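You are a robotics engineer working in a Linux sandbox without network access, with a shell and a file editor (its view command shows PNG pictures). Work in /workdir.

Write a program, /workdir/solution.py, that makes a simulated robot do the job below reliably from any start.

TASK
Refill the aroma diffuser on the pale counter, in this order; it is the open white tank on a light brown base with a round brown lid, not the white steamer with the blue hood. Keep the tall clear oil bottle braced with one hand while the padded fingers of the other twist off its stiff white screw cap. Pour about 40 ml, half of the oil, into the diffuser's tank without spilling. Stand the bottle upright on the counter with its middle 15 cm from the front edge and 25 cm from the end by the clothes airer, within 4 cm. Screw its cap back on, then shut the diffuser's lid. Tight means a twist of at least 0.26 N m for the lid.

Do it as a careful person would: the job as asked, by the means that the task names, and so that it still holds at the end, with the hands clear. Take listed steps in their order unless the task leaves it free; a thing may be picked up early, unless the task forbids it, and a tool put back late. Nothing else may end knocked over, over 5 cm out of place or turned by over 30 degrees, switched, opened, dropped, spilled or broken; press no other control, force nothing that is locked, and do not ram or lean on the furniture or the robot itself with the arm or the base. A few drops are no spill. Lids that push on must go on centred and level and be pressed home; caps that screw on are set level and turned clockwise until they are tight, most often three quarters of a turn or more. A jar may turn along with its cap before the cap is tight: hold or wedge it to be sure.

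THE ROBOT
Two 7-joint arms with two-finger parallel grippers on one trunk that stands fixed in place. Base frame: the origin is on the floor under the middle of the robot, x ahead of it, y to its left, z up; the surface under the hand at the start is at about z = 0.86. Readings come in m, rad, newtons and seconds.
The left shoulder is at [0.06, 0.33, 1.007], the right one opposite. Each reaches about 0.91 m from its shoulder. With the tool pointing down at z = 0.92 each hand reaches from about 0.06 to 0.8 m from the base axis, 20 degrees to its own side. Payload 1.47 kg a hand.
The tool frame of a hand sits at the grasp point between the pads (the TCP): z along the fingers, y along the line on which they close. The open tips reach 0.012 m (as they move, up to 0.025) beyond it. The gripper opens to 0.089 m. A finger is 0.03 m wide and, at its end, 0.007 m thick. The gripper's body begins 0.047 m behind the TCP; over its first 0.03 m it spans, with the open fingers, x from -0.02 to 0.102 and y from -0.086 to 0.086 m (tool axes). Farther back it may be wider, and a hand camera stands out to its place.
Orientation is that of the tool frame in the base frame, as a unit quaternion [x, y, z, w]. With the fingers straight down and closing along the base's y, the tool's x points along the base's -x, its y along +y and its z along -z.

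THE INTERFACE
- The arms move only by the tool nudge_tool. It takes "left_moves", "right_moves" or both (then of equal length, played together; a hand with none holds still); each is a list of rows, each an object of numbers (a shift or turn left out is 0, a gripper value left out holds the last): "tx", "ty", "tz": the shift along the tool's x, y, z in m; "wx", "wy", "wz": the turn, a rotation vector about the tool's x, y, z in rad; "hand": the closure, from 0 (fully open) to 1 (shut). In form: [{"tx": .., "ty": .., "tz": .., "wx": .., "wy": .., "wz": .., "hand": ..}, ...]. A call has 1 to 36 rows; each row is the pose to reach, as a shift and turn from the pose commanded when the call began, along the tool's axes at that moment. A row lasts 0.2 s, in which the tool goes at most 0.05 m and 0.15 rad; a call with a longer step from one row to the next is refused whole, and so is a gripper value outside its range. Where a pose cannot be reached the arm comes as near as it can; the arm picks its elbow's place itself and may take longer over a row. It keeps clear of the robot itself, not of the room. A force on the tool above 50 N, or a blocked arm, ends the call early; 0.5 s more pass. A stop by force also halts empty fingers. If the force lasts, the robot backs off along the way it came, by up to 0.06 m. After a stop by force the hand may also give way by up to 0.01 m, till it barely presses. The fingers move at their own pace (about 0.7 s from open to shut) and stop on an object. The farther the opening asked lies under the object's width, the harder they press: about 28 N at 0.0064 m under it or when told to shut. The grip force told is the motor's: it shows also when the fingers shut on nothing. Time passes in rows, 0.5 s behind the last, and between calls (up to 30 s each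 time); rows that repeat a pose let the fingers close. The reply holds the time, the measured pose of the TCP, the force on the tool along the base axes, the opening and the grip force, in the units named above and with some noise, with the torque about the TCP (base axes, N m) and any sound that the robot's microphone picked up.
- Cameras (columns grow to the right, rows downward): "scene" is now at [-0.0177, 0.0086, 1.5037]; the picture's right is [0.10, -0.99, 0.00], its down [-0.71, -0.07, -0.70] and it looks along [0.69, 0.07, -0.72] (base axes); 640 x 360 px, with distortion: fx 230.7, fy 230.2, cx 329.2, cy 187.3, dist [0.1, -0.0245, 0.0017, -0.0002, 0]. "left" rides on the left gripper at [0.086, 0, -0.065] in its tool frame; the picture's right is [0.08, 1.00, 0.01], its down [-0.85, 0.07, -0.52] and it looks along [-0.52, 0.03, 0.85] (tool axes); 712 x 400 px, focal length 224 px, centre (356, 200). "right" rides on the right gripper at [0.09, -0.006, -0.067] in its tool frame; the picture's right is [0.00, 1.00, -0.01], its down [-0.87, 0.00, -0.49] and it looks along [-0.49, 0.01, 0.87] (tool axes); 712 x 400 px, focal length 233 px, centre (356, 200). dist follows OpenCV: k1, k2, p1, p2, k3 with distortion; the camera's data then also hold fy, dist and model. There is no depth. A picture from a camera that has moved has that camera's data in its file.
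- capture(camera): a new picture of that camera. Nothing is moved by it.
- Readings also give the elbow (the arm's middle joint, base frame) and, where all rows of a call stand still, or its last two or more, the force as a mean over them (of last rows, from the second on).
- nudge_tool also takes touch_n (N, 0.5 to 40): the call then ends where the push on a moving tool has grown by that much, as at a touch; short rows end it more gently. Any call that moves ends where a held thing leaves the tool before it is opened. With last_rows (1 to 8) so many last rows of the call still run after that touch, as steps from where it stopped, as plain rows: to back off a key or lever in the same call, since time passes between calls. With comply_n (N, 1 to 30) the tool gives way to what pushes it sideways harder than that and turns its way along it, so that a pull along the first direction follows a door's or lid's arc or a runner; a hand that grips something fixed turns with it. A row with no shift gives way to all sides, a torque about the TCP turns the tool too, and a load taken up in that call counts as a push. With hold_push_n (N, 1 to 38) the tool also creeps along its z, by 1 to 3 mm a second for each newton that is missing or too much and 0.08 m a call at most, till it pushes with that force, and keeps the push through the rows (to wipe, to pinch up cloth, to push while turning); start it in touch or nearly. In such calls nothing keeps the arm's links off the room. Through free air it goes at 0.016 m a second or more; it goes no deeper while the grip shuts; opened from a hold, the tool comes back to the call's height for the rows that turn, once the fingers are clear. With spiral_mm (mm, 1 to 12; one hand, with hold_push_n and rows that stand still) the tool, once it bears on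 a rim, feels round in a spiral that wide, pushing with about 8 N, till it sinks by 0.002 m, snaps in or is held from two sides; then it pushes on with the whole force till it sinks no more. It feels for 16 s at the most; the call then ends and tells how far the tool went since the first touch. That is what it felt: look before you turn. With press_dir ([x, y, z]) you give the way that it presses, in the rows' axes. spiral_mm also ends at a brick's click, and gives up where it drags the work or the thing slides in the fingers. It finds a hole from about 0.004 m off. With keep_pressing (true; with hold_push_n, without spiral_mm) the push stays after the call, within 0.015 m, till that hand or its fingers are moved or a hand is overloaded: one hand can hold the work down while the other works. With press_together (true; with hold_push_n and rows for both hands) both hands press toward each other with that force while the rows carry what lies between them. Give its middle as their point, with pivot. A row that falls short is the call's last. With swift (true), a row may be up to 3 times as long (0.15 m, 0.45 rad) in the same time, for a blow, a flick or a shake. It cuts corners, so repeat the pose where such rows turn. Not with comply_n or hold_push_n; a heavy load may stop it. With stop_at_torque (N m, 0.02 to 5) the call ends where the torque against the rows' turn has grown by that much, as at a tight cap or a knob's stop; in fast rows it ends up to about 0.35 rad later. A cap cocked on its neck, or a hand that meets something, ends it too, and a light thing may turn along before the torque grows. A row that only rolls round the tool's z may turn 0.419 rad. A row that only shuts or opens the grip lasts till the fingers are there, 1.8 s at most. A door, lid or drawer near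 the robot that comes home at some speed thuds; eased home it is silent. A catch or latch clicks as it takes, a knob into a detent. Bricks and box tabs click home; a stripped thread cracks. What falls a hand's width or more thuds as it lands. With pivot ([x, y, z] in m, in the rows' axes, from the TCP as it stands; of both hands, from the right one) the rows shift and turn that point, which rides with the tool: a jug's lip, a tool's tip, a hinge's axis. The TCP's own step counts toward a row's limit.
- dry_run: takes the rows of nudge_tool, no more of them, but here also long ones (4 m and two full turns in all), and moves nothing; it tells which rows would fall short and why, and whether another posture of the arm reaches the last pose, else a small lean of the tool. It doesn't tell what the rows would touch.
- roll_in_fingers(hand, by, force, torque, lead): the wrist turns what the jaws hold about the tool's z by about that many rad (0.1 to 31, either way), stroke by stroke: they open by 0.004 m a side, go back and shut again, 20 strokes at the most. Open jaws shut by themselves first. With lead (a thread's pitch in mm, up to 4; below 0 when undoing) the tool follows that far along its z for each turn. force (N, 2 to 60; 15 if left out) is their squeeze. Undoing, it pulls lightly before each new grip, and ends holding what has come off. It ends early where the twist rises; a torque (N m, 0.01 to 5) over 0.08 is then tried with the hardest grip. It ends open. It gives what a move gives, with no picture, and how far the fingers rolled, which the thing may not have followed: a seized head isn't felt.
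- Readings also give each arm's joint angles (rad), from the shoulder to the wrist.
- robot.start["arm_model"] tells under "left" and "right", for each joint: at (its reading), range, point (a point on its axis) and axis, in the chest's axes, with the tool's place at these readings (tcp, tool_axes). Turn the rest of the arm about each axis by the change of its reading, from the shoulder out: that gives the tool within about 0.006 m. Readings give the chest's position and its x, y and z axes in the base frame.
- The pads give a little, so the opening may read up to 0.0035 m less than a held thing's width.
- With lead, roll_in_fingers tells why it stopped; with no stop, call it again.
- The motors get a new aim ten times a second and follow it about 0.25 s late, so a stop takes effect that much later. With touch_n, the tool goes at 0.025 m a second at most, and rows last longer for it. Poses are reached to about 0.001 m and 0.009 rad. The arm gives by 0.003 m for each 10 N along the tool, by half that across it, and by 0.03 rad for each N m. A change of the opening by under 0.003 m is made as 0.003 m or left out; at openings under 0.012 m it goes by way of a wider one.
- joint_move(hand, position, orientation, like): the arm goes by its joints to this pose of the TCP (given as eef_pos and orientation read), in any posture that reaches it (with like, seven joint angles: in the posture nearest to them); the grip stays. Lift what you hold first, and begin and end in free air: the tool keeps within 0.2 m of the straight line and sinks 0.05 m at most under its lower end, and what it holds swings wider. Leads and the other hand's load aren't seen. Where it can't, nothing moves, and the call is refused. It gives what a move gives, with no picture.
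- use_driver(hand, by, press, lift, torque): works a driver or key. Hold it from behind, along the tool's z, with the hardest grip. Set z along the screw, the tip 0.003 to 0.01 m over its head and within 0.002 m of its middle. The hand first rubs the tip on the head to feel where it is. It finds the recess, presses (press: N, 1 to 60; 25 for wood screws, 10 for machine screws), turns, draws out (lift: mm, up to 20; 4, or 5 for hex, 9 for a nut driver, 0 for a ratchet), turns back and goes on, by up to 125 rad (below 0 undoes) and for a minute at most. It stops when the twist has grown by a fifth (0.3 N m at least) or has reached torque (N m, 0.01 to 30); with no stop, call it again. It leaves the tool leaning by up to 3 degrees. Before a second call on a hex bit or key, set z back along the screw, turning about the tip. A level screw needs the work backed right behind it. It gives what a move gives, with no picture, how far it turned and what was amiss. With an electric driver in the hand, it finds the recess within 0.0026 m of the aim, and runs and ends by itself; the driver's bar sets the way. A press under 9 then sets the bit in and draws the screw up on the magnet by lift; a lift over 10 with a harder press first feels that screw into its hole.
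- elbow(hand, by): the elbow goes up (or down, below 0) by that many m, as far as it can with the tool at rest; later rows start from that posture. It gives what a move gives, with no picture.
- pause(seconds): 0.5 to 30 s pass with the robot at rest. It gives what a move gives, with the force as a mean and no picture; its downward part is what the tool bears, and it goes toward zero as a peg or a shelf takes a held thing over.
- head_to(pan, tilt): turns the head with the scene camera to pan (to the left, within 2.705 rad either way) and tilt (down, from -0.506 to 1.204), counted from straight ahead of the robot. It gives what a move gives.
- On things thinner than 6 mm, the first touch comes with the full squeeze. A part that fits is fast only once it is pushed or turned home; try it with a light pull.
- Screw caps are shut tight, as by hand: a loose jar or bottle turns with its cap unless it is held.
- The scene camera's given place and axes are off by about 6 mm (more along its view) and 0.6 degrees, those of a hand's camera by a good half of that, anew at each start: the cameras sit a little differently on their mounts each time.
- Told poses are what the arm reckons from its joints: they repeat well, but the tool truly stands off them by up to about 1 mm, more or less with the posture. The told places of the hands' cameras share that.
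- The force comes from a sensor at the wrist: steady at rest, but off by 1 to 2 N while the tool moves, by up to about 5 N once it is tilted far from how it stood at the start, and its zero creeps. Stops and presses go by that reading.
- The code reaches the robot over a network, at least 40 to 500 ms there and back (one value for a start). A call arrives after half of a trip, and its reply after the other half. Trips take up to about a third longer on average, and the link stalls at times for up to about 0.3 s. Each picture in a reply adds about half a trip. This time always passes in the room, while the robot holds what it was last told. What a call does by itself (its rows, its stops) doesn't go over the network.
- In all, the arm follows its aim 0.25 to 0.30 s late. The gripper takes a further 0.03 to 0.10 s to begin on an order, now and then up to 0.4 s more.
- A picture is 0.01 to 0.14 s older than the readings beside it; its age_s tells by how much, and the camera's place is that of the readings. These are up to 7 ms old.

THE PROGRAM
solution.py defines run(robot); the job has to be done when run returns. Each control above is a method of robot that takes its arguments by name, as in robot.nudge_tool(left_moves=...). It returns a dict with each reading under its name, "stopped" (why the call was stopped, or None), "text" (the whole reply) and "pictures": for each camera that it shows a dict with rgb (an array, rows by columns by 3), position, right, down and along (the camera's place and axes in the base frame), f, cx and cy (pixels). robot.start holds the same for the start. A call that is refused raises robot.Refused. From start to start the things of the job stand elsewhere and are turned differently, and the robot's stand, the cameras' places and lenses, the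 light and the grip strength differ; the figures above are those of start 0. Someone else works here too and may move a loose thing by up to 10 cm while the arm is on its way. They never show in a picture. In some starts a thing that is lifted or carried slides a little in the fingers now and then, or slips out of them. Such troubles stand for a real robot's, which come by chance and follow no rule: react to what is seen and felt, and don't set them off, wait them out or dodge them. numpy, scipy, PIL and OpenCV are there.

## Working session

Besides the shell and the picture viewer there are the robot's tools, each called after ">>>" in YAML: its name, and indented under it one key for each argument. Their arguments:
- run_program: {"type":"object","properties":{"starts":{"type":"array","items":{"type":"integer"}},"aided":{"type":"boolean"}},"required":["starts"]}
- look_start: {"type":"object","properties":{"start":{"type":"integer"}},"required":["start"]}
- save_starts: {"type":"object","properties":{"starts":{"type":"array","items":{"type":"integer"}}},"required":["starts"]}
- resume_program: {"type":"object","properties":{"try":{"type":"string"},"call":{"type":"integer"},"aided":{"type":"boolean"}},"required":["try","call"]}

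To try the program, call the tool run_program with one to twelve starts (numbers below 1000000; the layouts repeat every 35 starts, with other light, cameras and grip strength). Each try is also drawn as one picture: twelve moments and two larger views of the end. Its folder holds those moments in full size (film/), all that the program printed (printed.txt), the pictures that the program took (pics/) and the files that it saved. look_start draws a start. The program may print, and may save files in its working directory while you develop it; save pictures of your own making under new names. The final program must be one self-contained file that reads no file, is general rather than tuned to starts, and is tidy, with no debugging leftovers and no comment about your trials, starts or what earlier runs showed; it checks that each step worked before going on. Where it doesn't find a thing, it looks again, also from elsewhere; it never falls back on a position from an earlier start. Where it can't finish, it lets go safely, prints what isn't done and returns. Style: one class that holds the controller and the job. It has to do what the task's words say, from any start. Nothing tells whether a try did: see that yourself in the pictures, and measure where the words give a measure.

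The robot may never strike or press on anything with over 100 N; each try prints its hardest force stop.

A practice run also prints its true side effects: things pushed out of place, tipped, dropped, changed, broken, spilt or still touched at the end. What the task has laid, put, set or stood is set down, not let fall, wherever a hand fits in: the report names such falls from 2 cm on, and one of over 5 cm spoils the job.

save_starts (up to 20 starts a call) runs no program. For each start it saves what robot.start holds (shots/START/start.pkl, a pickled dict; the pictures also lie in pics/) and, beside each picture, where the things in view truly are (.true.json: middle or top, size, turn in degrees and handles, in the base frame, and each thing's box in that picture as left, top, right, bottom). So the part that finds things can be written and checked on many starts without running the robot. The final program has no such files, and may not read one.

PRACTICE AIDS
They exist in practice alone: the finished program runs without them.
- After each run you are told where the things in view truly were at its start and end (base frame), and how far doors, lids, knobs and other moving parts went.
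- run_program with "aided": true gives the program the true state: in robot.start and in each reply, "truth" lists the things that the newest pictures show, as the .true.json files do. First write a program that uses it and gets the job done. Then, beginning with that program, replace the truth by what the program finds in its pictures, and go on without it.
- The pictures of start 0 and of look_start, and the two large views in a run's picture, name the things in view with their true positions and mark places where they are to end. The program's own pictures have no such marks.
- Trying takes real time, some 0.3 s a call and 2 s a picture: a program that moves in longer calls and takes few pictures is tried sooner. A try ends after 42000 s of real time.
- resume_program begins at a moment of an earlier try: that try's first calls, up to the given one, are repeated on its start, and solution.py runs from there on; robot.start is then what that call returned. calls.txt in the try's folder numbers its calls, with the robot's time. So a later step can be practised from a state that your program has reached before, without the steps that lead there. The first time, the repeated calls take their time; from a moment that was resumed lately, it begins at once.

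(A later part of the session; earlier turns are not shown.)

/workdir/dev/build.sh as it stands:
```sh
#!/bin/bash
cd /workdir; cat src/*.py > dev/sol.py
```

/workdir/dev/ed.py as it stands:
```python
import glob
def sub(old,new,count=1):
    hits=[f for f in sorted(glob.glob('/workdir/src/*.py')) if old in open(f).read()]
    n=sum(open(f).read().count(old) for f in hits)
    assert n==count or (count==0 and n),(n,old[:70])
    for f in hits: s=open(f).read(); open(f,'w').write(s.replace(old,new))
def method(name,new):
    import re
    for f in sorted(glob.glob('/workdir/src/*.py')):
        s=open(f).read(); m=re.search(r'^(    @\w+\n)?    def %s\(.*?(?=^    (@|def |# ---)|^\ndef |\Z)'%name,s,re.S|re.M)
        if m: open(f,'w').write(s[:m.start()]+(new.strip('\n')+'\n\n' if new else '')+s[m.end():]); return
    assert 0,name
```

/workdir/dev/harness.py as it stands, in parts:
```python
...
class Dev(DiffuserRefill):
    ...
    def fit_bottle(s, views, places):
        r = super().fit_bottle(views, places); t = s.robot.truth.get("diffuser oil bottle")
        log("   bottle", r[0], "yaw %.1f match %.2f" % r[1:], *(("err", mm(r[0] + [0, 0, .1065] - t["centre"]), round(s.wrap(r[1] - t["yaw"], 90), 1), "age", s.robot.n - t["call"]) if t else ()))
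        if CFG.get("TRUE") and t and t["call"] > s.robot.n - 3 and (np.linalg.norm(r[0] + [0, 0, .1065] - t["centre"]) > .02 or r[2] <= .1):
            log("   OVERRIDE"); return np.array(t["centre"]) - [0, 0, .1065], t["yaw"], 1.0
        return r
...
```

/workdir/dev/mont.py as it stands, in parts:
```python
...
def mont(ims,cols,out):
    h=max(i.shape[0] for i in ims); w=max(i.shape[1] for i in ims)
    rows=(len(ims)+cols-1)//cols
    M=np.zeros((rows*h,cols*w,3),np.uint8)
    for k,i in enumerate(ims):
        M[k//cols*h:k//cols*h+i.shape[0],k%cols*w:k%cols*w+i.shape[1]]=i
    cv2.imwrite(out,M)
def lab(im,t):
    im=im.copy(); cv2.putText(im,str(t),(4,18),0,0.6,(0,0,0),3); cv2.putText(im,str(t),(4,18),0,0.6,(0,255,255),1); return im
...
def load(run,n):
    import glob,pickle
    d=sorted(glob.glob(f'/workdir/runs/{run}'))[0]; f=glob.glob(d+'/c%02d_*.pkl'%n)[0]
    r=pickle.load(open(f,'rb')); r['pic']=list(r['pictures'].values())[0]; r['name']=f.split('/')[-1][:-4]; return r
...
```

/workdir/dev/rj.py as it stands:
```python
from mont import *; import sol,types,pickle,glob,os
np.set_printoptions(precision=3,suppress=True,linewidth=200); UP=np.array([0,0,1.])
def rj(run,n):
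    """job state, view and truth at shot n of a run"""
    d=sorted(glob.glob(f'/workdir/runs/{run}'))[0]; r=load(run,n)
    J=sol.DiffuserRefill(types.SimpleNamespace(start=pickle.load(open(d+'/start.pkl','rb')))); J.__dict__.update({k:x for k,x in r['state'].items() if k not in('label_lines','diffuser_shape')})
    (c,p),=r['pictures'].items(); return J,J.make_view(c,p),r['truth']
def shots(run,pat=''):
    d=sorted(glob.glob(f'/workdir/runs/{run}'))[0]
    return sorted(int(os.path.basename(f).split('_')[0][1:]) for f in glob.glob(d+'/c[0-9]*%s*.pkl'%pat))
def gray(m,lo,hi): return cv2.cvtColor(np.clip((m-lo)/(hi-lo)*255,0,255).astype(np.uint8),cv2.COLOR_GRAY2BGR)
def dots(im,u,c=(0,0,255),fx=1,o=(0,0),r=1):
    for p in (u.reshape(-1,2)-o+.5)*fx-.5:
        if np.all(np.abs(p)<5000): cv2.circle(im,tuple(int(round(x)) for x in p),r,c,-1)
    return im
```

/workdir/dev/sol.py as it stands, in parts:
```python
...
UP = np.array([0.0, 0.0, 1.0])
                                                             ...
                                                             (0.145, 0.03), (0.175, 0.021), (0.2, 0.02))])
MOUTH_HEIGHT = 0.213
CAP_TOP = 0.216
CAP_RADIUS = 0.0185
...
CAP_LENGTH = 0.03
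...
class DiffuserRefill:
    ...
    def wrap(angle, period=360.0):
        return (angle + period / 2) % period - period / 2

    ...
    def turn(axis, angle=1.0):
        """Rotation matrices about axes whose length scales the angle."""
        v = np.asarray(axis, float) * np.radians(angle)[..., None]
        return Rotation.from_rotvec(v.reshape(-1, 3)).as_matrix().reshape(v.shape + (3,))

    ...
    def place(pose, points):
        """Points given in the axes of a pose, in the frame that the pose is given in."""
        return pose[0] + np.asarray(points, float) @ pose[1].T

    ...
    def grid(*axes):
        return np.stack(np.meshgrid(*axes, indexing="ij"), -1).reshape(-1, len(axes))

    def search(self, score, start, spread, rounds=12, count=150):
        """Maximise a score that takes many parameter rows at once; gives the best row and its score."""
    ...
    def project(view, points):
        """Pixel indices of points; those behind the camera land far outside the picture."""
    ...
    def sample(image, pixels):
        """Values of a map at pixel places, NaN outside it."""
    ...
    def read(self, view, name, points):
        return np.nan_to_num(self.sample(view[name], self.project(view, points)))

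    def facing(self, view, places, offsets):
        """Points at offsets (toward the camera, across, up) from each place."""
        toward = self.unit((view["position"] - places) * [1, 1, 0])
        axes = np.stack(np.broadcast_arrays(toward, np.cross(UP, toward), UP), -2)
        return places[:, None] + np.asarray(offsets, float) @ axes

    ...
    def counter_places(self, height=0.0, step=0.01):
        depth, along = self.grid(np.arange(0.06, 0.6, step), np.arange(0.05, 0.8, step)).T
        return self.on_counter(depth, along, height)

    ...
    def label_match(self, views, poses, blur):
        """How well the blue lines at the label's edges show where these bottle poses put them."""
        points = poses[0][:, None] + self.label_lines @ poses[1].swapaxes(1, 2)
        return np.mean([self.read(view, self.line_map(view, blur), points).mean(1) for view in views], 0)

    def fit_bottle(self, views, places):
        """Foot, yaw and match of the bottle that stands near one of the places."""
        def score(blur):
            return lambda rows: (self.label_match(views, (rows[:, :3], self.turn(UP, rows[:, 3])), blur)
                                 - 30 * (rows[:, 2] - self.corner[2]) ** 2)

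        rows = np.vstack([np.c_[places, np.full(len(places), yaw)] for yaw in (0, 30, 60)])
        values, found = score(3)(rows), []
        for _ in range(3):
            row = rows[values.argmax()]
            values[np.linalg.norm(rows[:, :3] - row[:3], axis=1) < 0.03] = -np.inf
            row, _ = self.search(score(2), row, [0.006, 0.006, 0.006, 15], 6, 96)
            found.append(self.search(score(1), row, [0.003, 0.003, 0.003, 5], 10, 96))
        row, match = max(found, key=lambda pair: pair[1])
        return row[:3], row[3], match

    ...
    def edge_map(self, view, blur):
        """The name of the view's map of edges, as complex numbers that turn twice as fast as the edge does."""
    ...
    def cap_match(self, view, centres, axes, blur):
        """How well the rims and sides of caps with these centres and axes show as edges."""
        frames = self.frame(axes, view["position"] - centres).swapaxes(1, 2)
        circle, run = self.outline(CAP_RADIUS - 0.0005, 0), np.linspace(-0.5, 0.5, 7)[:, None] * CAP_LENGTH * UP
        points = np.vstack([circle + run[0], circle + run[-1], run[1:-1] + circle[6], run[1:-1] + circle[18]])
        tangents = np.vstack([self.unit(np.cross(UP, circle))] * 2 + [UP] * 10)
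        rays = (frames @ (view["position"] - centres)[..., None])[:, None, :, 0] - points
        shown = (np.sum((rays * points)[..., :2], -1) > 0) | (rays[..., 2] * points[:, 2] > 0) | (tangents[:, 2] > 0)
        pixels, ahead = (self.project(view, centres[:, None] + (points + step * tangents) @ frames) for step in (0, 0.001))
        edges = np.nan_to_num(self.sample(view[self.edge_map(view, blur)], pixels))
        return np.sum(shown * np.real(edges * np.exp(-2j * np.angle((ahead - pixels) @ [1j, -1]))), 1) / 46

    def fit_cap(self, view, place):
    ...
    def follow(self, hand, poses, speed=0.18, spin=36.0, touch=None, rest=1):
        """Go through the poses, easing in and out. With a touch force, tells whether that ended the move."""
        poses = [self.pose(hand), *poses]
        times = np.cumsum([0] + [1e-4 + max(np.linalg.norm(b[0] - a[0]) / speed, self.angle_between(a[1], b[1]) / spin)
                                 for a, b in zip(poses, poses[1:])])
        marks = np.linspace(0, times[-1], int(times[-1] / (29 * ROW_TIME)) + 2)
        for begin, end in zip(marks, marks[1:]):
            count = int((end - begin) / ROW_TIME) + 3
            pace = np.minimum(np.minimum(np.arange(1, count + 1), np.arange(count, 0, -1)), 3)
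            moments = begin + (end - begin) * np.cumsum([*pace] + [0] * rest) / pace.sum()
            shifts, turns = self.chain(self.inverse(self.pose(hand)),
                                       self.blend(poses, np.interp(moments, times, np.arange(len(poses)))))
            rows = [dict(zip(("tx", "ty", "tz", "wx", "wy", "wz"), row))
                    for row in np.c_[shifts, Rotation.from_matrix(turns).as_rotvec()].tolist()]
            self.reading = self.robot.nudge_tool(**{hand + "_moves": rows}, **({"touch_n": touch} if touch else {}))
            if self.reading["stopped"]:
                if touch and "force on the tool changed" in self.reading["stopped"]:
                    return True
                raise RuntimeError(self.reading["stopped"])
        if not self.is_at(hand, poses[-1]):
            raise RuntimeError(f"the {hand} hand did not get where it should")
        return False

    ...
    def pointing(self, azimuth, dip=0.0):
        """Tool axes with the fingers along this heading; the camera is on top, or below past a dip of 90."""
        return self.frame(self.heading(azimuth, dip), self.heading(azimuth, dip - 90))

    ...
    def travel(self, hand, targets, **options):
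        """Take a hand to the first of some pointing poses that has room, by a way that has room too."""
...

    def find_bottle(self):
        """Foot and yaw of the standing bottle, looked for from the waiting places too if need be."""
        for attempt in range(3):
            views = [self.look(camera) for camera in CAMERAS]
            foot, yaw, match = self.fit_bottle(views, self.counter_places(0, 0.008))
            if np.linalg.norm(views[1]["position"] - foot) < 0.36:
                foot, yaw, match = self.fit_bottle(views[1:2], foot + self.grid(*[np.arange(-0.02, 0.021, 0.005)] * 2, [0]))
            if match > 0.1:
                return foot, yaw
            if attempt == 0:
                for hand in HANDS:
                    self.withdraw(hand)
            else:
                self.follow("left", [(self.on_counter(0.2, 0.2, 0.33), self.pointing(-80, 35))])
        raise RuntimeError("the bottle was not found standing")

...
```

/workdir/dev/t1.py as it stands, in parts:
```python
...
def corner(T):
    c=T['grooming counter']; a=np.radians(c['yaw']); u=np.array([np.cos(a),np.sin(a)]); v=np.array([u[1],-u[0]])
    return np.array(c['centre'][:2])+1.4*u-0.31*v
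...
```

View /tmp/o.png

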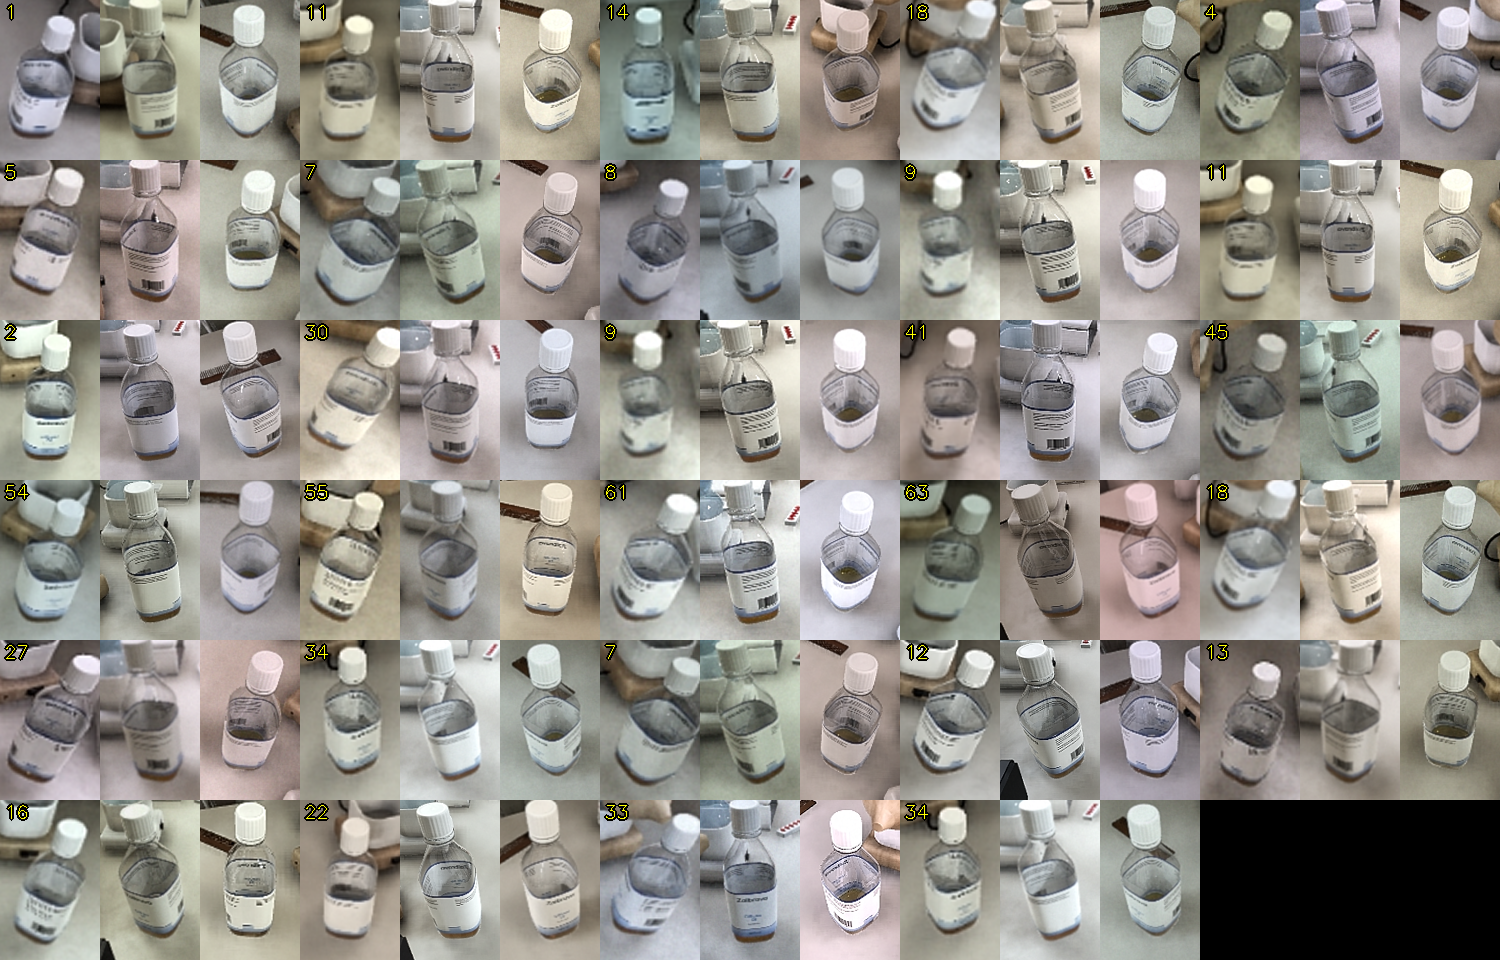

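```bash
cd /workdir/dev; cat > t17.py <<'E'
from rj import *; import time
PROF=np.array([(0.015,.04),(0.122,.04),(0.17,.015),(0.186,.0185),(0.216,.018)])
def sil(J,v,feet,blur):
    z=np.r_[np.linspace(.02,.115,6),np.linspace(.13,.165,4),np.linspace(.188,.212,4)]
    def pts(z): r=np.interp(z,*PROF.T); return np.vstack([np.c_[0*z,s*r,z] for s in(1,-1)])
    a,b=(J.project(v,J.facing(v,feet,pts(z+d))) for d in(0,.001))
    e=np.nan_to_num(J.sample(v[J.edge_map(v,blur)],a))
    return np.real(e*np.exp(-2j*np.angle((b-a)@[1j,-1]))).mean(1)
def lum(J,v,feet):
    f=lambda o:J.read(v,'light',J.facing(v,feet,o))
    ys=(-.018,0,.018)
    ins=f([(0.01,y,.11) for y in ys]); labl=f([(.038,y,.085) for y in ys]); cap=f([(0,y/2,.213) for y in ys]); low=f([(.038,y,.05) for y in ys]); foot=f([(.038,y,.006) for y in ys]); front=f([(.075,y,0) for y in ys])
    return np.mean([np.tanh((a-b)/.25).mean(1) for a,b in((labl,ins),(cap,ins),(low,foot),(front,foot))],0)
R=[]
for d in sorted(glob.glob('/workdir/runs/0*'))[7:]:
    run=d.split('/')[-1]; ns=shots(run,'find_bottle')[:3]
    if len(ns)<3: continue
    V=[]
    for n in ns: J,v,T=rj(run,n); V.append(v)
    t=T.get('diffuser oil bottle')
    if not t: continue
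    foot=np.array(t['centre'])-[0,0,.1065]; P=J.counter_places(0,.008); P[:,2]=J.diffuser[2]; near=np.linalg.norm((P-foot)[:,:2],axis=1)
    F=np.array([[np.max([J.label_match([v],(P,np.tile(J.turn(UP,y),(len(P),1,1))),3) for y in(0,30,60)],0),J.cap_match(v,P+.201*UP,UP,1),sil(J,v,P,1.5),lum(J,v,P)] for v in V])
    R.append((run,F,near,J.diffuser[2]-foot[2],.86-foot[2]))
pickle.dump(R,open('/tmp/R.pkl','wb'))
E
time python t17.py; cat > /tmp/b.py <<'E'
import pickle,numpy as np
R=pickle.load(open('/tmp/R.pkl','rb')); np.set_printoptions(precision=2,suppress=True,linewidth=220)
print('dz',np.array([r[3] for r in R])*1e3,np.array([r[4] for r in R])*1e3)
for w in ([1,0,0,0],[0,1,0,0],[0,0,1,0],[0,0,0,1],[1,1,0,0],[1,0,1,0],[1,0,0,.5],[1,1,0,.5],[1,0,1,.5],[1,1,1,.5]):
    o=[]
    for run,F,near,*_ in R:
        s=np.tensordot(w,F.mean(0),1); o.append((s[near<.015].max(),s[near>.04].max()))
    o=np.array(o); print(w,'true min/med %.2f %.2f false max/med %.2f %.2f worst margins'%(o[:,0].min(),np.median(o[:,0]),o[:,1].max(),np.median(o[:,1])),np.sort(o[:,0]/o[:,1])[:5])
E
python /tmp/b.py
```

```text
dz [-4.7  -2.38 -2.56  0.96  2.11 -1.38 -3.22 -4.15  4.39 -3.51 -1.71 -2.54  6.16  0.21 -2.83 -0.35 -0.18 -3.85 -0.44  1.5  -2.12 -1.24 -2.74  1.42  3.28  1.04 -5.08  1.56 -1.03] [-8.5 -4.5  7.5 -8.5 -1.5  8.5  2.5 -4.5 -1.5 -4.5 -9.5 -3.5 -1.5 -1.5  2.5 -7.5  5.5 -9.5  0.5 -8.5 -7.5 -5.5  2.5 -3.5  7.5  2.5 -7.5  1.5 -5.5]
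[1, 0, 0, 0] true min/med 0.09 0.19 false max/med 0.14 0.09 worst margins [0.6  1.02 1.08 1.11 1.37]
[0, 1, 0, 0] true min/med 0.21 0.30 false max/med 0.24 0.20 worst margins [0.86 0.93 1.01 1.12 1.13]
[0, 0, 1, 0] true min/med 0.22 0.30 false max/med 0.27 0.21 worst margins [0.99 1.   1.07 1.21 1.21]
[0, 0, 0, 1] true min/med 0.68 0.79 false max/med 0.81 0.60 worst margins [0.93 0.98 1.05 1.06 1.11]
[1, 1, 0, 0] true min/med 0.29 0.49 false max/med 0.26 0.20 worst margins [1.16 1.58 1.69 1.71 1.71]
[1, 0, 1, 0] true min/med 0.33 0.49 false max/med 0.28 0.21 worst margins [1.49 1.71 1.76 1.79 1.81]
[1, 0, 0, 0.5] true min/med 0.46 0.58 false max/med 0.50 0.34 worst margins [1.13 1.14 1.16 1.18 1.19]
[1, 1, 0, 0.5] true min/med 0.65 0.90 false max/med 0.51 0.38 worst margins [1.41 1.57 1.69 1.76 1.82]
[1, 0, 1, 0.5] true min/med 0.71 0.87 false max/med 0.55 0.42 worst margins [1.42 1.58 1.65 1.7  1.75]
[1, 1, 1, 0.5] true min/med 0.85 1.19 false max/med 0.57 0.46 worst margins [1.48 2.02 2.06 2.2  2.26]
real	0m32.304s
user	0m27.990s
sys	0m3.604s
```

```bash
cd /workdir/dev; python - <<'E'
from ed import *
sub("MOUTH_HEIGHT = 0.213\n","BOTTLE_PROFILE = ((0.122, 0.04), (0.17, 0.015), (0.186, 0.0185))\nMOUTH_HEIGHT = 0.213\n")
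method("fit_bottle",'''
    def outline_match(self, views, feet, blur):
        """How well the sides, shoulders and caps of bottles that stand at these places show as edges."""
        heights = np.r_[0.02:0.115:5j, 0.13:0.165:4j, 0.188:0.212:5j][:, None] + [0, 0.001]
        side = np.stack([0 * heights, np.interp(heights, *zip(*BOTTLE_PROFILE)), heights], -1)
        sides = np.vstack([side, side * [1, -1, 1]]).swapaxes(0, 1)
        return np.mean([self.edge_strength(view, *(self.facing(view, feet, points) for points in sides), blur).mean(1)
                        + 0.5 * self.cap_match(view, feet + (CAP_TOP - CAP_LENGTH / 2) * UP, UP, blur) for view in views], 0)

    def spot_bottle(self, views):
        """Where on the counter both the bottle's outline and its label show best, and how well."""
        def score(feet):
            return self.outline_match(views, feet, 1.5) + 1.5 * self.label_match(views, (feet, np.eye(3)[None]), 3)

        places = np.vstack([self.counter_places(height, 0.008) for height in (-0.005, 0.005)])
        values = score(places)
        return places[values.argmax()], values.max()

    def fit_bottle(self, views, place):
        """Foot, yaw and match of the bottle that stands near a place."""
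        def score(blur):
            return lambda rows: (self.label_match(views, (rows[:, :3], self.turn(UP, rows[:, 3])), blur)
                                 - 30 * (rows[:, 2] - self.corner[2]) ** 2 - 30 * np.sum((rows[:, :3] - place) ** 2, 1))

        steps = np.arange(-0.015, 0.016, 0.005)
        rows = self.grid(place[0] + steps, place[1] + steps, place[2:], np.arange(0, 90, 15))
        row, _ = self.search(score(2), rows[score(3)(rows).argmax()], [0.004, 0.004, 0.006, 12], 6, 96)
        row, match = self.search(score(1), row, [0.003, 0.003, 0.003, 5], 10, 96)
        return row[:3], row[3], match
''')
sub('''        pixels, ahead = (self.project(view, centres[:, None] + (points + step * tangents) @ frames) for step in (0, 0.001))
        edges = np.nan_to_num(self.sample(view[self.edge_map(view, blur)], pixels))
        return np.sum(shown * np.real(edges * np.exp(-2j * np.angle((ahead - pixels) @ [1j, -1]))), 1) / 46
''','''        lines = (centres[:, None] + (points + step * tangents) @ frames for step in (0, 0.001))
        return np.sum(shown * self.edge_strength(view, *lines, blur), 1) / 46
''')
method("edge_map","")
sub('''    def facing(self, view, places, offsets):''','''    def edge_strength(self, view, points, ahead, blur):
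        """From -1 to 1, how clearly an edge runs through each point toward the one just ahead of it."""
        if ("edges", blur) not in view:
            down, right = np.gradient(view["light"])
            squared = (right + 1j * down) ** 2
            view["edges", blur] = gaussian_filter(squared / (np.abs(squared) + 0.025 ** 2), blur)
        pixels = self.project(view, points)
        across = np.angle((self.project(view, ahead) - pixels) @ [1j, -1])
        return np.real(np.nan_to_num(self.sample(view["edges", blur], pixels)) * np.exp(-2j * across))

    def facing(self, view, places, offsets):''')
E
./build.sh; cat > t18.py <<'E'
from rj import *; import time
for d in sorted(glob.glob('/workdir/runs/0*'))[7:][int(sys.argv[1])::2]:
    run=d.split('/')[-1]; ns=shots(run,'find_bottle'); o=[]
    for k in range(0,min(len(ns)-2,21),3):
        V=[]
        for n in ns[k:k+3]: J,v,T=rj(run,n); V.append(v)
        t=T.get('diffuser oil bottle')
        if not t or [v['camera'] for v in V]!=list(sol.CAMERAS): continue
        true=np.array(t['centre'])-[0,0,.1065]; t0=time.time()
        p,s=J.spot_bottle(V); dt=time.time()-t0; near=np.linalg.norm(V[1]['position']-p)<.36
        f,y,m=J.fit_bottle(V[1:2] if near else V,p)
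        cp=J.counter_places; J.counter_places=lambda *a:(lambda P:P[np.linalg.norm(P-true,axis=1)>.06])(cp(*a)); _,s2=J.spot_bottle(V)
        o.append('%.2f/%.2f %d %s%d,%d,%.2f'%(s,s2,np.linalg.norm(p-true)*1e3,'n' if near else '',np.linalg.norm(f-true)*1e3,J.wrap(y-t['yaw'],90),m))
    if o: print(run[:3],run[9:],' | '.join(o),'%.1fs'%dt)
E
(python t18.py 0 > /tmp/m1 & python t18.py 1 > /tmp/m2; wait); cat /tmp/m1 /tmp/m2
```

```text
008 1 0.71/0.30 7 2,-1,0.20 | 0.68/0.25 7 n2,1,0.30 | 0.65/0.22 7 n1,0,0.46 | 0.45/0.22 8 n1,-1,0.58 1.2s
008 14 0.66/0.27 4 1,-1,0.23 | 0.52/0.21 4 1,0,0.18 | 0.77/0.28 2 1,0,0.21 | 0.79/0.26 2 n2,0,0.36 | 0.77/0.29 2 n1,-1,0.52 | 0.54/0.28 9 n1,0,0.59 1.3s
008 5 0.72/0.27 4 2,-1,0.18 | 0.62/0.27 4 1,-2,0.14 | 0.67/0.27 6 1,-4,0.14 | 0.56/0.26 6 2,-1,0.12 | 0.69/0.26 6 1,0,0.16 | 0.51/0.22 6 1,0,0.13 | 0.60/0.28 3 1,0,0.15 1.2s
008 8 0.55/0.29 7 3,0,0.16 | 0.62/0.27 7 n1,0,0.35 | 0.58/0.24 7 n0,1,0.45 | 0.47/0.29 9 n1,0,0.57 1.2s
009 11 0.71/0.31 11 3,1,0.21 | 0.71/0.28 3 n2,0,0.38 | 0.73/0.25 3 n2,0,0.51 | 0.71/0.25 8 n1,0,0.58 1.2s
009 30 0.55/0.28 4 13,3,0.11 | 0.58/0.28 4 n1,0,0.27 | 0.57/0.20 4 n1,-1,0.49 | 0.45/0.22 5 n1,-2,0.60 1.2s
010 41 0.68/0.30 6 1,0,0.23 | 0.74/0.25 6 n1,-1,0.46 | 0.76/0.24 6 n1,-2,0.55 | 0.62/0.25 7 n1,0,0.60 1.2s
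010 54 0.79/0.29 4 1,-2,0.22 | 0.74/0.26 6 n1,0,0.44 | 0.67/0.29 6 n1,-1,0.52 | 0.56/0.23 6 n1,-1,0.58 1.1s
010 61 0.69/0.28 7 1,-2,0.25 | 0.79/0.25 8 n0,2,0.43 | 0.75/0.28 8 n1,2,0.53 | 0.62/0.23 8 n1,-1,0.61 1.1s
011 18 0.54/0.28 3 1,-3,0.16 | 0.62/0.26 4 n0,0,0.38 | 0.53/0.32 4 n0,1,0.44 | 0.46/0.29 8 n1,0,0.55 | 0.56/0.35 7 2,0,0.16 1.2s
011 34 0.72/0.30 5 3,1,0.19 | 0.54/0.24 6 n1,1,0.33 | 0.62/0.27 7 n1,0,0.48 | 0.59/0.27 7 n1,0,0.59 1.2s
012 12 0.85/0.27 3 1,1,0.26 | 0.65/0.28 7 2,0,0.20 1.2s
012 16 0.78/0.27 3 3,-2,0.19 | 0.53/0.36 10 15,4,0.15 | 0.74/0.29 6 3,-1,0.18 | 0.74/0.24 10 2,-2,0.19 | 0.75/0.28 10 n3,0,0.38 | 0.60/0.30 10 n1,0,0.54 1.1s
012 33 0.83/0.29 4 2,0,0.29 | 0.57/0.27 11 2,-2,0.23 | 0.77/0.30 2 2,-3,0.24 | 0.79/0.31 11 n3,-2,0.42 | 0.79/0.27 2 n1,-1,0.55 | 0.56/0.24 10 n1,0,0.60 | 0.66/0.28 6 1,4,0.21 1.2s
008 11 0.71/0.29 10 3,1,0.20 | 0.68/0.28 3 n2,0,0.39 | 0.71/0.24 3 n1,0,0.52 | 0.69/0.24 8 n1,0,0.59 1.1s
008 18 0.58/0.30 3 1,0,0.16 | 0.64/0.30 3 n0,0,0.39 | 0.63/0.27 3 n0,1,0.46 | 0.43/0.32 5 n0,0,0.55 1.2s
008 4 0.61/0.29 5 2,1,0.22 | 0.64/0.30 5 n1,0,0.44 | 0.61/0.28 5 n1,0,0.50 | 0.52/0.27 6 n1,-1,0.56 1.1s
008 7 0.58/0.25 7 4,2,0.16 | 0.61/0.26 7 n1,1,0.33 | 0.61/0.22 7 n2,0,0.44 | 0.47/0.24 17 n1,0,0.54 1.2s
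008 9 0.61/0.32 9 0,0,0.17 | 0.62/0.32 7 n2,0,0.35 | 0.68/0.36 7 n1,0,0.49 | 0.47/0.35 7 n1,-1,0.60 1.2s
009 2 0.94/0.30 5 2,-2,0.35 | 1.01/0.25 5 n2,0,0.43 | 1.03/0.26 5 n1,-1,0.54 | 0.68/0.28 7 n2,0,0.61 1.1s
009 9 0.60/0.28 9 0,0,0.17 | 0.63/0.29 6 n2,0,0.36 | 0.63/0.36 6 n1,0,0.51 | 0.45/0.36 7 n1,-1,0.60 1.2s
010 45 0.65/0.24 3 4,-1,0.20 | 0.63/0.22 2 n2,0,0.40 | 0.71/0.22 10 n2,-1,0.50 | 0.54/0.21 10 n1,-2,0.58 1.2s
010 55 0.87/0.34 1 1,0,0.30 | 0.81/0.32 6 n3,-1,0.34 | 0.79/0.28 3 n3,-3,0.51 | 0.62/0.28 3 n2,-5,0.57 1.1s
010 63 0.83/0.27 4 1,0,0.19 | 0.86/0.28 6 n1,-3,0.36 | 0.86/0.28 5 n1,0,0.48 | 0.62/0.28 5 n1,0,0.59 1.2s
011 27 0.73/0.33 3 3,0,0.18 | 0.53/0.24 5 6,-5,0.15 | 0.65/0.27 8 2,0,0.15 | 0.70/0.26 8 n2,-1,0.23 | 0.72/0.26 9 n1,0,0.41 | 0.68/0.24 9 n1,0,0.56 | 0.65/0.33 9 2,0,0.16 1.2s
011 7 0.53/0.24 6 4,2,0.15 | 0.54/0.26 7 n2,0,0.32 | 0.55/0.22 7 n2,0,0.44 | 0.44/0.23 8 n1,-1,0.55 | 0.60/0.27 12 3,0,0.17 1.2s
012 13 0.44/0.26 7 3,9,0.07 | 0.44/0.28 7 3,8,0.08 | 0.48/0.28 4 4,7,0.08 | 0.46/0.27 7 3,7,0.07 | 0.46/0.28 7 3,7,0.08 | 0.49/0.28 4 3,6,0.08 | 0.45/0.27 7 3,7,0.07 1.2s
012 22 1.01/0.26 4 3,0,0.26 | 0.94/0.22 8 n2,0,0.44 | 0.97/0.28 7 n2,-1,0.54 | 0.67/0.30 7 n1,0,0.61 1.2s
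012 34 0.77/0.31 4 3,1,0.19 | 0.55/0.24 8 n1,2,0.33 | 0.61/0.27 7 n1,0,0.49 | 0.56/0.29 7 n0,0,0.59 1.2s
```

```bash
cd /workdir; for s in 22 16 34; do echo --- $s; awk '/== stand_bottle/{n++} n>=2' runs/012_start$s/log.txt | grep -v "capture\|   held\|   shot" | cut -c1-210 | sed 's/screw_cap_on\///; s/stand_bottle\///; s/nudge_tool//' | head -16; done; grep "#19" runs/012_start12/log.txt | cut -c100-600
```

```text
--- 22
== stand_bottle after call 70 cpu 9
#71 t137.0 fetch_cap/lift_bottle/shift  [9] p[0.333 0.138 0.971] w63.2 F[ 0.5 -2.2 -4.8]  
#73 t140.7 fetch_cap/travel  [13] p[0.364 0.294 1.067] w63.2 F[ 0.6 -2.  -4.4]  
#74 t141.7 fetch_cap/grip  [2] p[ 0.354 -0.255  1.176] w88.9 F[-0.4  1.4  0.8]  
#75 t144.4 fetch_cap/find_cap/look_down/travel  [9] p[ 0.384 -0.074  1.162] w88.4 F[0.1 0.3 0. ]  
   cap (array([ 0.38 , -0.071,  0.881]), array([0., 0., 1.]), np.float64(0.5912529747684109)) {'name': 'lid', 'centre': [0.381, -0.072, 0.882], 'size': [0.038, 0.038, 0.03], 'yaw': 133.0, 'tilt': 180, 'foot_top
#77 t147.0 fetch_cap/find_cap/look_down/travel  [7] p[ 0.36  -0.11   1.034] w88.4 F[-0.3  0.3  0.2]  
   cap (array([ 0.382, -0.073,  0.885]), array([ 0.024,  1.   , -0.   ]), np.float64(0.3104195308876028)) {'name': 'lid', 'centre': [0.381, -0.072, 0.882], 'size': [0.038, 0.038, 0.03], 'yaw': 133.0, 'tilt': 18
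#79 t149.3 fetch_cap/find_cap/look_down/travel  [6] p[ 0.361 -0.181  1.012] w88.9 F[-0.3  0.6  0. ]  
TROUBLE stand_bottle the right hand has no room to move
TROUBLE screw_cap_on the right hand has no room to move
== screw_cap_on after call 80 cpu 10
#81 t152.4 grip_at_neck/withdraw/shift  [11] p[ 0.34  -0.218  1.086] w88.9 F[-0.4  0.5 -0.1]  
#82 t155.0 grip_at_neck/withdraw/travel  [9] p[ 0.353 -0.256  1.176] w88.4 F[-0.5  1.5  0.8]  
TROUBLE screw_cap_on the right hand has no room to move
== screw_cap_on after call 82 cpu 11
--- 16
== stand_bottle after call 77 cpu 11
#78 t153.3 fetch_cap/lift_bottle/shift  [9] p[0.351 0.069 0.966] w64.2 F[-0.1  0.  -0.5]  
#80 t156.8 fetch_cap/travel  [13] p[0.385 0.227 1.056] w64.2 F[ 0.  -0.1 -0.8]  
#81 t157.8 fetch_cap/grip  [2] p[ 0.369 -0.323  1.168] w88.9 F[0.1 0.1 0.5]  
#82 t160.3 fetch_cap/find_cap/look_down/travel  [9] p[ 0.394 -0.138  1.158] w88.9 F[0.2 0.  0. ]  
   cap (array([ 0.287, -0.032,  0.875]), array([ 0.999,  0.053, -0.   ]), np.float64(0.47176188869507585)) {'name': 'lid', 'centre': [0.288, -0.032, 0.877], 'size': [0.038, 0.038, 0.03], 'yaw': -89.0, 'tilt': 9
#84 t163.1 fetch_cap/find_cap/look_down/travel  [9] p[ 0.261 -0.069  1.028] w88.9 F[ 0.5 -0.4  0.2]  
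   cap (array([ 0.288, -0.033,  0.875]), array([ 1.   ,  0.025, -0.   ]), np.float64(0.38080431237374446)) {'name': 'lid', 'centre': [0.288, -0.032, 0.877], 'size': [0.038, 0.038, 0.03], 'yaw': -89.0, 'tilt': 9
#86 t165.3 fetch_cap/find_cap/look_down/travel  [6] p[ 0.192 -0.07   1.007] w88.9 F[ 0.7 -0.5 -0.2]  
#88 t170.3 fetch_cap/travel  [21] p[ 0.287 -0.033  0.923] w88.9 F[ 0.  -0.2  0. ]  
   cap (array([ 0.289, -0.032,  0.875]), array([ 1.   ,  0.023, -0.   ]), np.float64(0.25916040597333895)) {'name': 'lid', 'centre': [0.288, -0.032, 0.877], 'size': [0.038, 0.038, 0.03], 'yaw': -89.0, 'tilt': 9
#90 t173.0 fetch_cap/shift  [5, 5] p[ 0.288 -0.033  0.883] w88.9 F[ 0.2 -0.2  0.3]  
#91 t174.4 fetch_cap/grip  [2] p[ 0.288 -0.033  0.883] w37.2 F[ 0.2 -0.1 -0.3]  
#92 t176.6 fetch_cap/shift  [8] p[ 0.288 -0.032  0.933] w37.2 F[ 0.5 -0.4 -0.6]  
#93 t179.8 fetch_cap/put_cap_down/travel  [22] p[ 0.334 -0.07   0.924] w0.0 F[ 0.3 -0.1  0.1] stopped in row 13 (right hand): the held thing left the tool; the commanded pose
   joints [-0.05 -0.36  0.47  2.58  0.98  1.05 -2.04] predicted [ 0.06 -0.59  0.49  2.95  2.06  0.71 -2.22]
--- 34
== stand_bottle after call 67 cpu 13
#68 t133.6 fetch_cap/lift_bottle/shift  [9] p[0.398 0.136 0.972] w63.6 F[ 0.2  0.1 -0.3]  
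#70 t137.3 fetch_cap/travel  [13] p[0.435 0.289 1.065] w63.6 F[ 0.  -0.2 -0.3]  
#71 t138.4 fetch_cap/grip  [2] p[ 0.403 -0.26   1.175] w88.8 F[-0.3 -0.4 -0.7]  
#72 t140.9 fetch_cap/find_cap/look_down/travel  [9] p[ 0.444 -0.087  1.162] w88.8 F[-0.5 -0.5 -0.5]  
   cap (array([ 0.423, -0.19 ,  0.88 ]), array([ 0., -0.,  1.]), np.float64(0.4819544545970205)) {'name': 'lid', 'centre': [0.42, -0.19, 0.88], 'size': [0.038, 0.038, 0.03], 'yaw': -77.0, 'tilt': 180, 'foot_top
#74 t143.9 fetch_cap/find_cap/look_down/travel  [9] p[ 0.404 -0.233  1.032] w88.8 F[-0.4 -0.5 -0.6]  
   cap (array([ 0.421, -0.191,  0.883]), array([ 0.441,  0.897, -0.   ]), np.float64(0.31169047999646593)) {'name': 'lid', 'centre': [0.42, -0.19, 0.88], 'size': [0.038, 0.038, 0.03], 'yaw': -77.0, 'tilt': 180,
#76 t146.3 fetch_cap/find_cap/look_down/travel  [6] p[ 0.371 -0.297  1.012] w88.8 F[-0.4 -0.5 -0.6]  
#78 t151.2 fetch_cap/travel  [19] p[ 0.396 -0.244  1.091] w88.8 F[-0.3 -0.5 -0.3]  
#79 t155.6 fetch_cap/travel  [19] p[ 0.421 -0.191  0.931] w88.8 F[-0.3 -0.5 -0.2]  
   cap (array([ 0.421, -0.19 ,  0.88 ]), array([0., 0., 1.]), np.float64(0.5026458578404663)) {'name': 'lid', 'centre': [0.42, -0.19, 0.88], 'size': [0.038, 0.038, 0.03], 'yaw': -77.0, 'tilt': 180, 'foot_top_z'
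#81 t158.5 fetch_cap/shift  [5, 5] p[ 0.421 -0.191  0.89 ] w88.8 F[-0.4 -0.6  0. ]  
#82 t160.2 fetch_cap/grip  [2] p[ 0.421 -0.191  0.891] w37.2 F[-0.6 -0.5  0.4]  
#83 t162.4 fetch_cap/shift  [8] p[ 0.422 -0.191  0.941] w37.2 F[-0.4 -0.5 -0.5]  
#84 t168.6 fetch_cap/put_cap_down/travel  [27] p[ 0.402 -0.031  0.925] w37.2 F[-0.5 -0.5 -0.7]  
.6 F[-0.1  0.2 -0.2]  ['right hand out of reach, approached as far as the arm can: row 9 (row 9: the arm is stretched; short by 0.004 m and 0.0 rad)']
```

```bash
cd /workdir/dev; cat >> rj.py <<'E'
def why(J,f):
    import mock
    c=J.__class__; J.__class__=mock.M; J.follow=lambda *a,**k:0
    try: f()
    except RuntimeError as e: print(e)
    print(int(J.last[2].max()*1e3),J.why()); J.__class__=c
E
cat > /tmp/a.py <<'E'
import sys; sys.path.insert(0,'/workdir/dev')
from rj import *
run='012_start22'; ns=shots(run,'look_down'); J,v,T=rj(run,ns[-1]); print(J.robot.start['arm_model']['right']['range'], J.reading['right_joint angles'])
g=np.array([.382,-.073,J.corner[2]+.066])
for az in range(-180,180,30): print(az,end=' '); why(J,lambda:J.travel('right',[(g,J.pointing(az,90))]))
ims=[]
for run in('012_start22','012_start34','012_start16'):
  for n in shots(run,'look_down')[:3]+shots(run,'fetch_cap')[:1]+shots(run,'look_down')[3:6]:
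    J,v,T=rj(run,n); t=T['lid']; c=J.project(v,np.array(t['centre'])); M=np.float32([[2,0,100-c[0]*2],[0,2,100-c[1]*2]])
    ims.append(lab(cv2.warpAffine(v['rgb'][:,:,::-1].copy(),M,(200,200),flags=cv2.INTER_CUBIC),'%s %d t%d'%(run[9:],n,t.get('tilt',0))))
mont(ims,7,'/tmp/o.png')
E
python /tmp/a.py; cd ..; awk '/^#84/{n++} n>=1' runs/012_start34/log.txt | grep -v "capture\|   held\|   shot" | cut -c1-210 | sed 's/screw_cap_on\///; s/stand_bottle\///; s/nudge_tool//' | head -14
```

```text
[[-3.05433, 3.05433], [-2.02458, 2.05949], [-3.05433, 3.05433], [-0.05236, 3.15905], [-3.05433, 3.05433], [-1.65806, 3.10669], [-3.05433, 3.05433]] [-0.241, -0.878, 0.379, 2.681, 0.822, 1.126, -1.307]
-180 40 ('ball', 12, 0, array([ 0.23, -0.6 ,  0.23]), array([-0.31, -0.79,  0.47,  2.46,  0.62,  1.28, -1.13]))
-150 0 ('spare', 11, 12, array([ 0.15, -0.17,  0.51,  2.31,  0.1 ,  0.99, -3.05]))
-120 the right hand has no room to move
-43 ('ball', 104, 10, array([-0.22, -0.47,  0.27]), array([-1.  , -1.16,  1.22,  2.2 ,  1.01,  1.6 ,  1.95]))
-90 the right hand has no room to move
-25 ('ball', 104, 11, array([-0.23, -0.49,  0.3 ]), array([-0.95, -1.05,  1.26,  2.22,  0.97,  1.48,  1.49]))
-60 -4 ('ball', 104, 11, array([-0.22, -0.51,  0.33]), array([-0.89, -0.92,  1.28,  2.24,  0.89,  1.38,  1.03]))
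-30 19 ('ball', 104, 11, array([-0.22, -0.54,  0.36]), array([-0.84, -0.78,  1.28,  2.25,  0.78,  1.28,  0.58]))
0 40 ('ball', 12, 0, array([ 0.23, -0.6 ,  0.23]), array([-0.31, -0.79,  0.47,  2.46,  0.62,  1.28, -1.13]))
30 46 ('ball', 12, 0, array([ 0.22, -0.61,  0.23]), array([-0.27, -0.88,  0.41,  2.57,  0.76,  1.2 , -1.18]))
60 44 ('ball', 12, 0, array([ 0.22, -0.61,  0.23]), array([-0.26, -0.86,  0.39,  2.56,  0.75,  1.21, -1.22]))
90 41 ('ball', 12, 0, array([ 0.22, -0.61,  0.23]), array([-0.26, -0.84,  0.38,  2.55,  0.74,  1.22, -1.26]))
120 40 ('ball', 12, 0, array([ 0.23, -0.6 ,  0.23]), array([-0.31, -0.79,  0.47,  2.46,  0.62,  1.28, -1.13]))
150 40 ('ball', 12, 0, array([ 0.23, -0.6 ,  0.23]), array([-0.31, -0.79,  0.47,  2.46,  0.62,  1.28, -1.13]))
#84 t168.6 fetch_cap/put_cap_down/travel  [27] p[ 0.402 -0.031  0.925] w37.2 F[-0.5 -0.5 -0.7]  
   joints [ 0.35  0.09 -0.05  2.78 -0.89 -0.87  0.24] predicted [ 0.29  0.09  0.02  2.78 -0.88 -0.86  0.24]
#85 t171.8 fetch_cap/put_cap_down/shift  [20, 3] p[ 0.402 -0.031  0.895] w37.2 F[-0.5 -0.9  0. ] stopped in row 13 (right hand): the force on the tool changed by as much as w
   joints [ 0.36  0.22 -0.04  2.79 -0.79 -0.96  0.12] predicted [ 0.38  0.31 -0.04  2.78 -0.73 -1.02  0.05]
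#86 t173.3 fetch_cap/put_cap_down/grip  [2] p[ 0.402 -0.031  0.895] w88.4 F[-0.5 -0.6 -0.5]  
#87 t175.0 fetch_cap/put_cap_down/shift  [5] p[ 0.402 -0.031  0.955] w88.4 F[-0.4 -0.4 -0.8]  
#88 t176.0 fetch_cap/grip  [2] p[ 0.402 -0.031  0.955] w88.4 F[-0.5 -0.7 -0.8]  
#89 t178.8 fetch_cap/find_cap/look_down/travel  [10] p[ 0.444 -0.086  1.161] w88.4 F[-0.4 -0.7 -0.8]  
   cap (array([0.432, 0.007, 0.88 ]), array([ 0., -0.,  1.]), np.float64(0.6117780643029503)) {'name': 'lid', 'centre': [0.429, 0.007, 0.88], 'size': [0.038, 0.038, 0.03], 'yaw': 53.0, 'tilt': 180, 'foot_top_z'
#91 t181.4 fetch_cap/find_cap/look_down/travel  [7] p[ 0.412 -0.037  1.032] w88.8 F[-0.4 -0.7 -0.5]  
   cap (array([0.43 , 0.008, 0.883]), array([ 0.998,  0.07 , -0.   ]), np.float64(0.3183960867159382)) {'name': 'lid', 'centre': [0.429, 0.007, 0.88], 'size': [0.038, 0.038, 0.03], 'yaw': 53.0, 'tilt': 180, 'fo
#93 t183.9 fetch_cap/find_cap/look_down/travel  [6] p[ 0.341 -0.04   1.012] w88.4 F[-0.4 -1.  -0.5]  
TROUBLE stand_bottle the right hand has no room to move
TROUBLE screw_cap_on the right hand has no room to move
```

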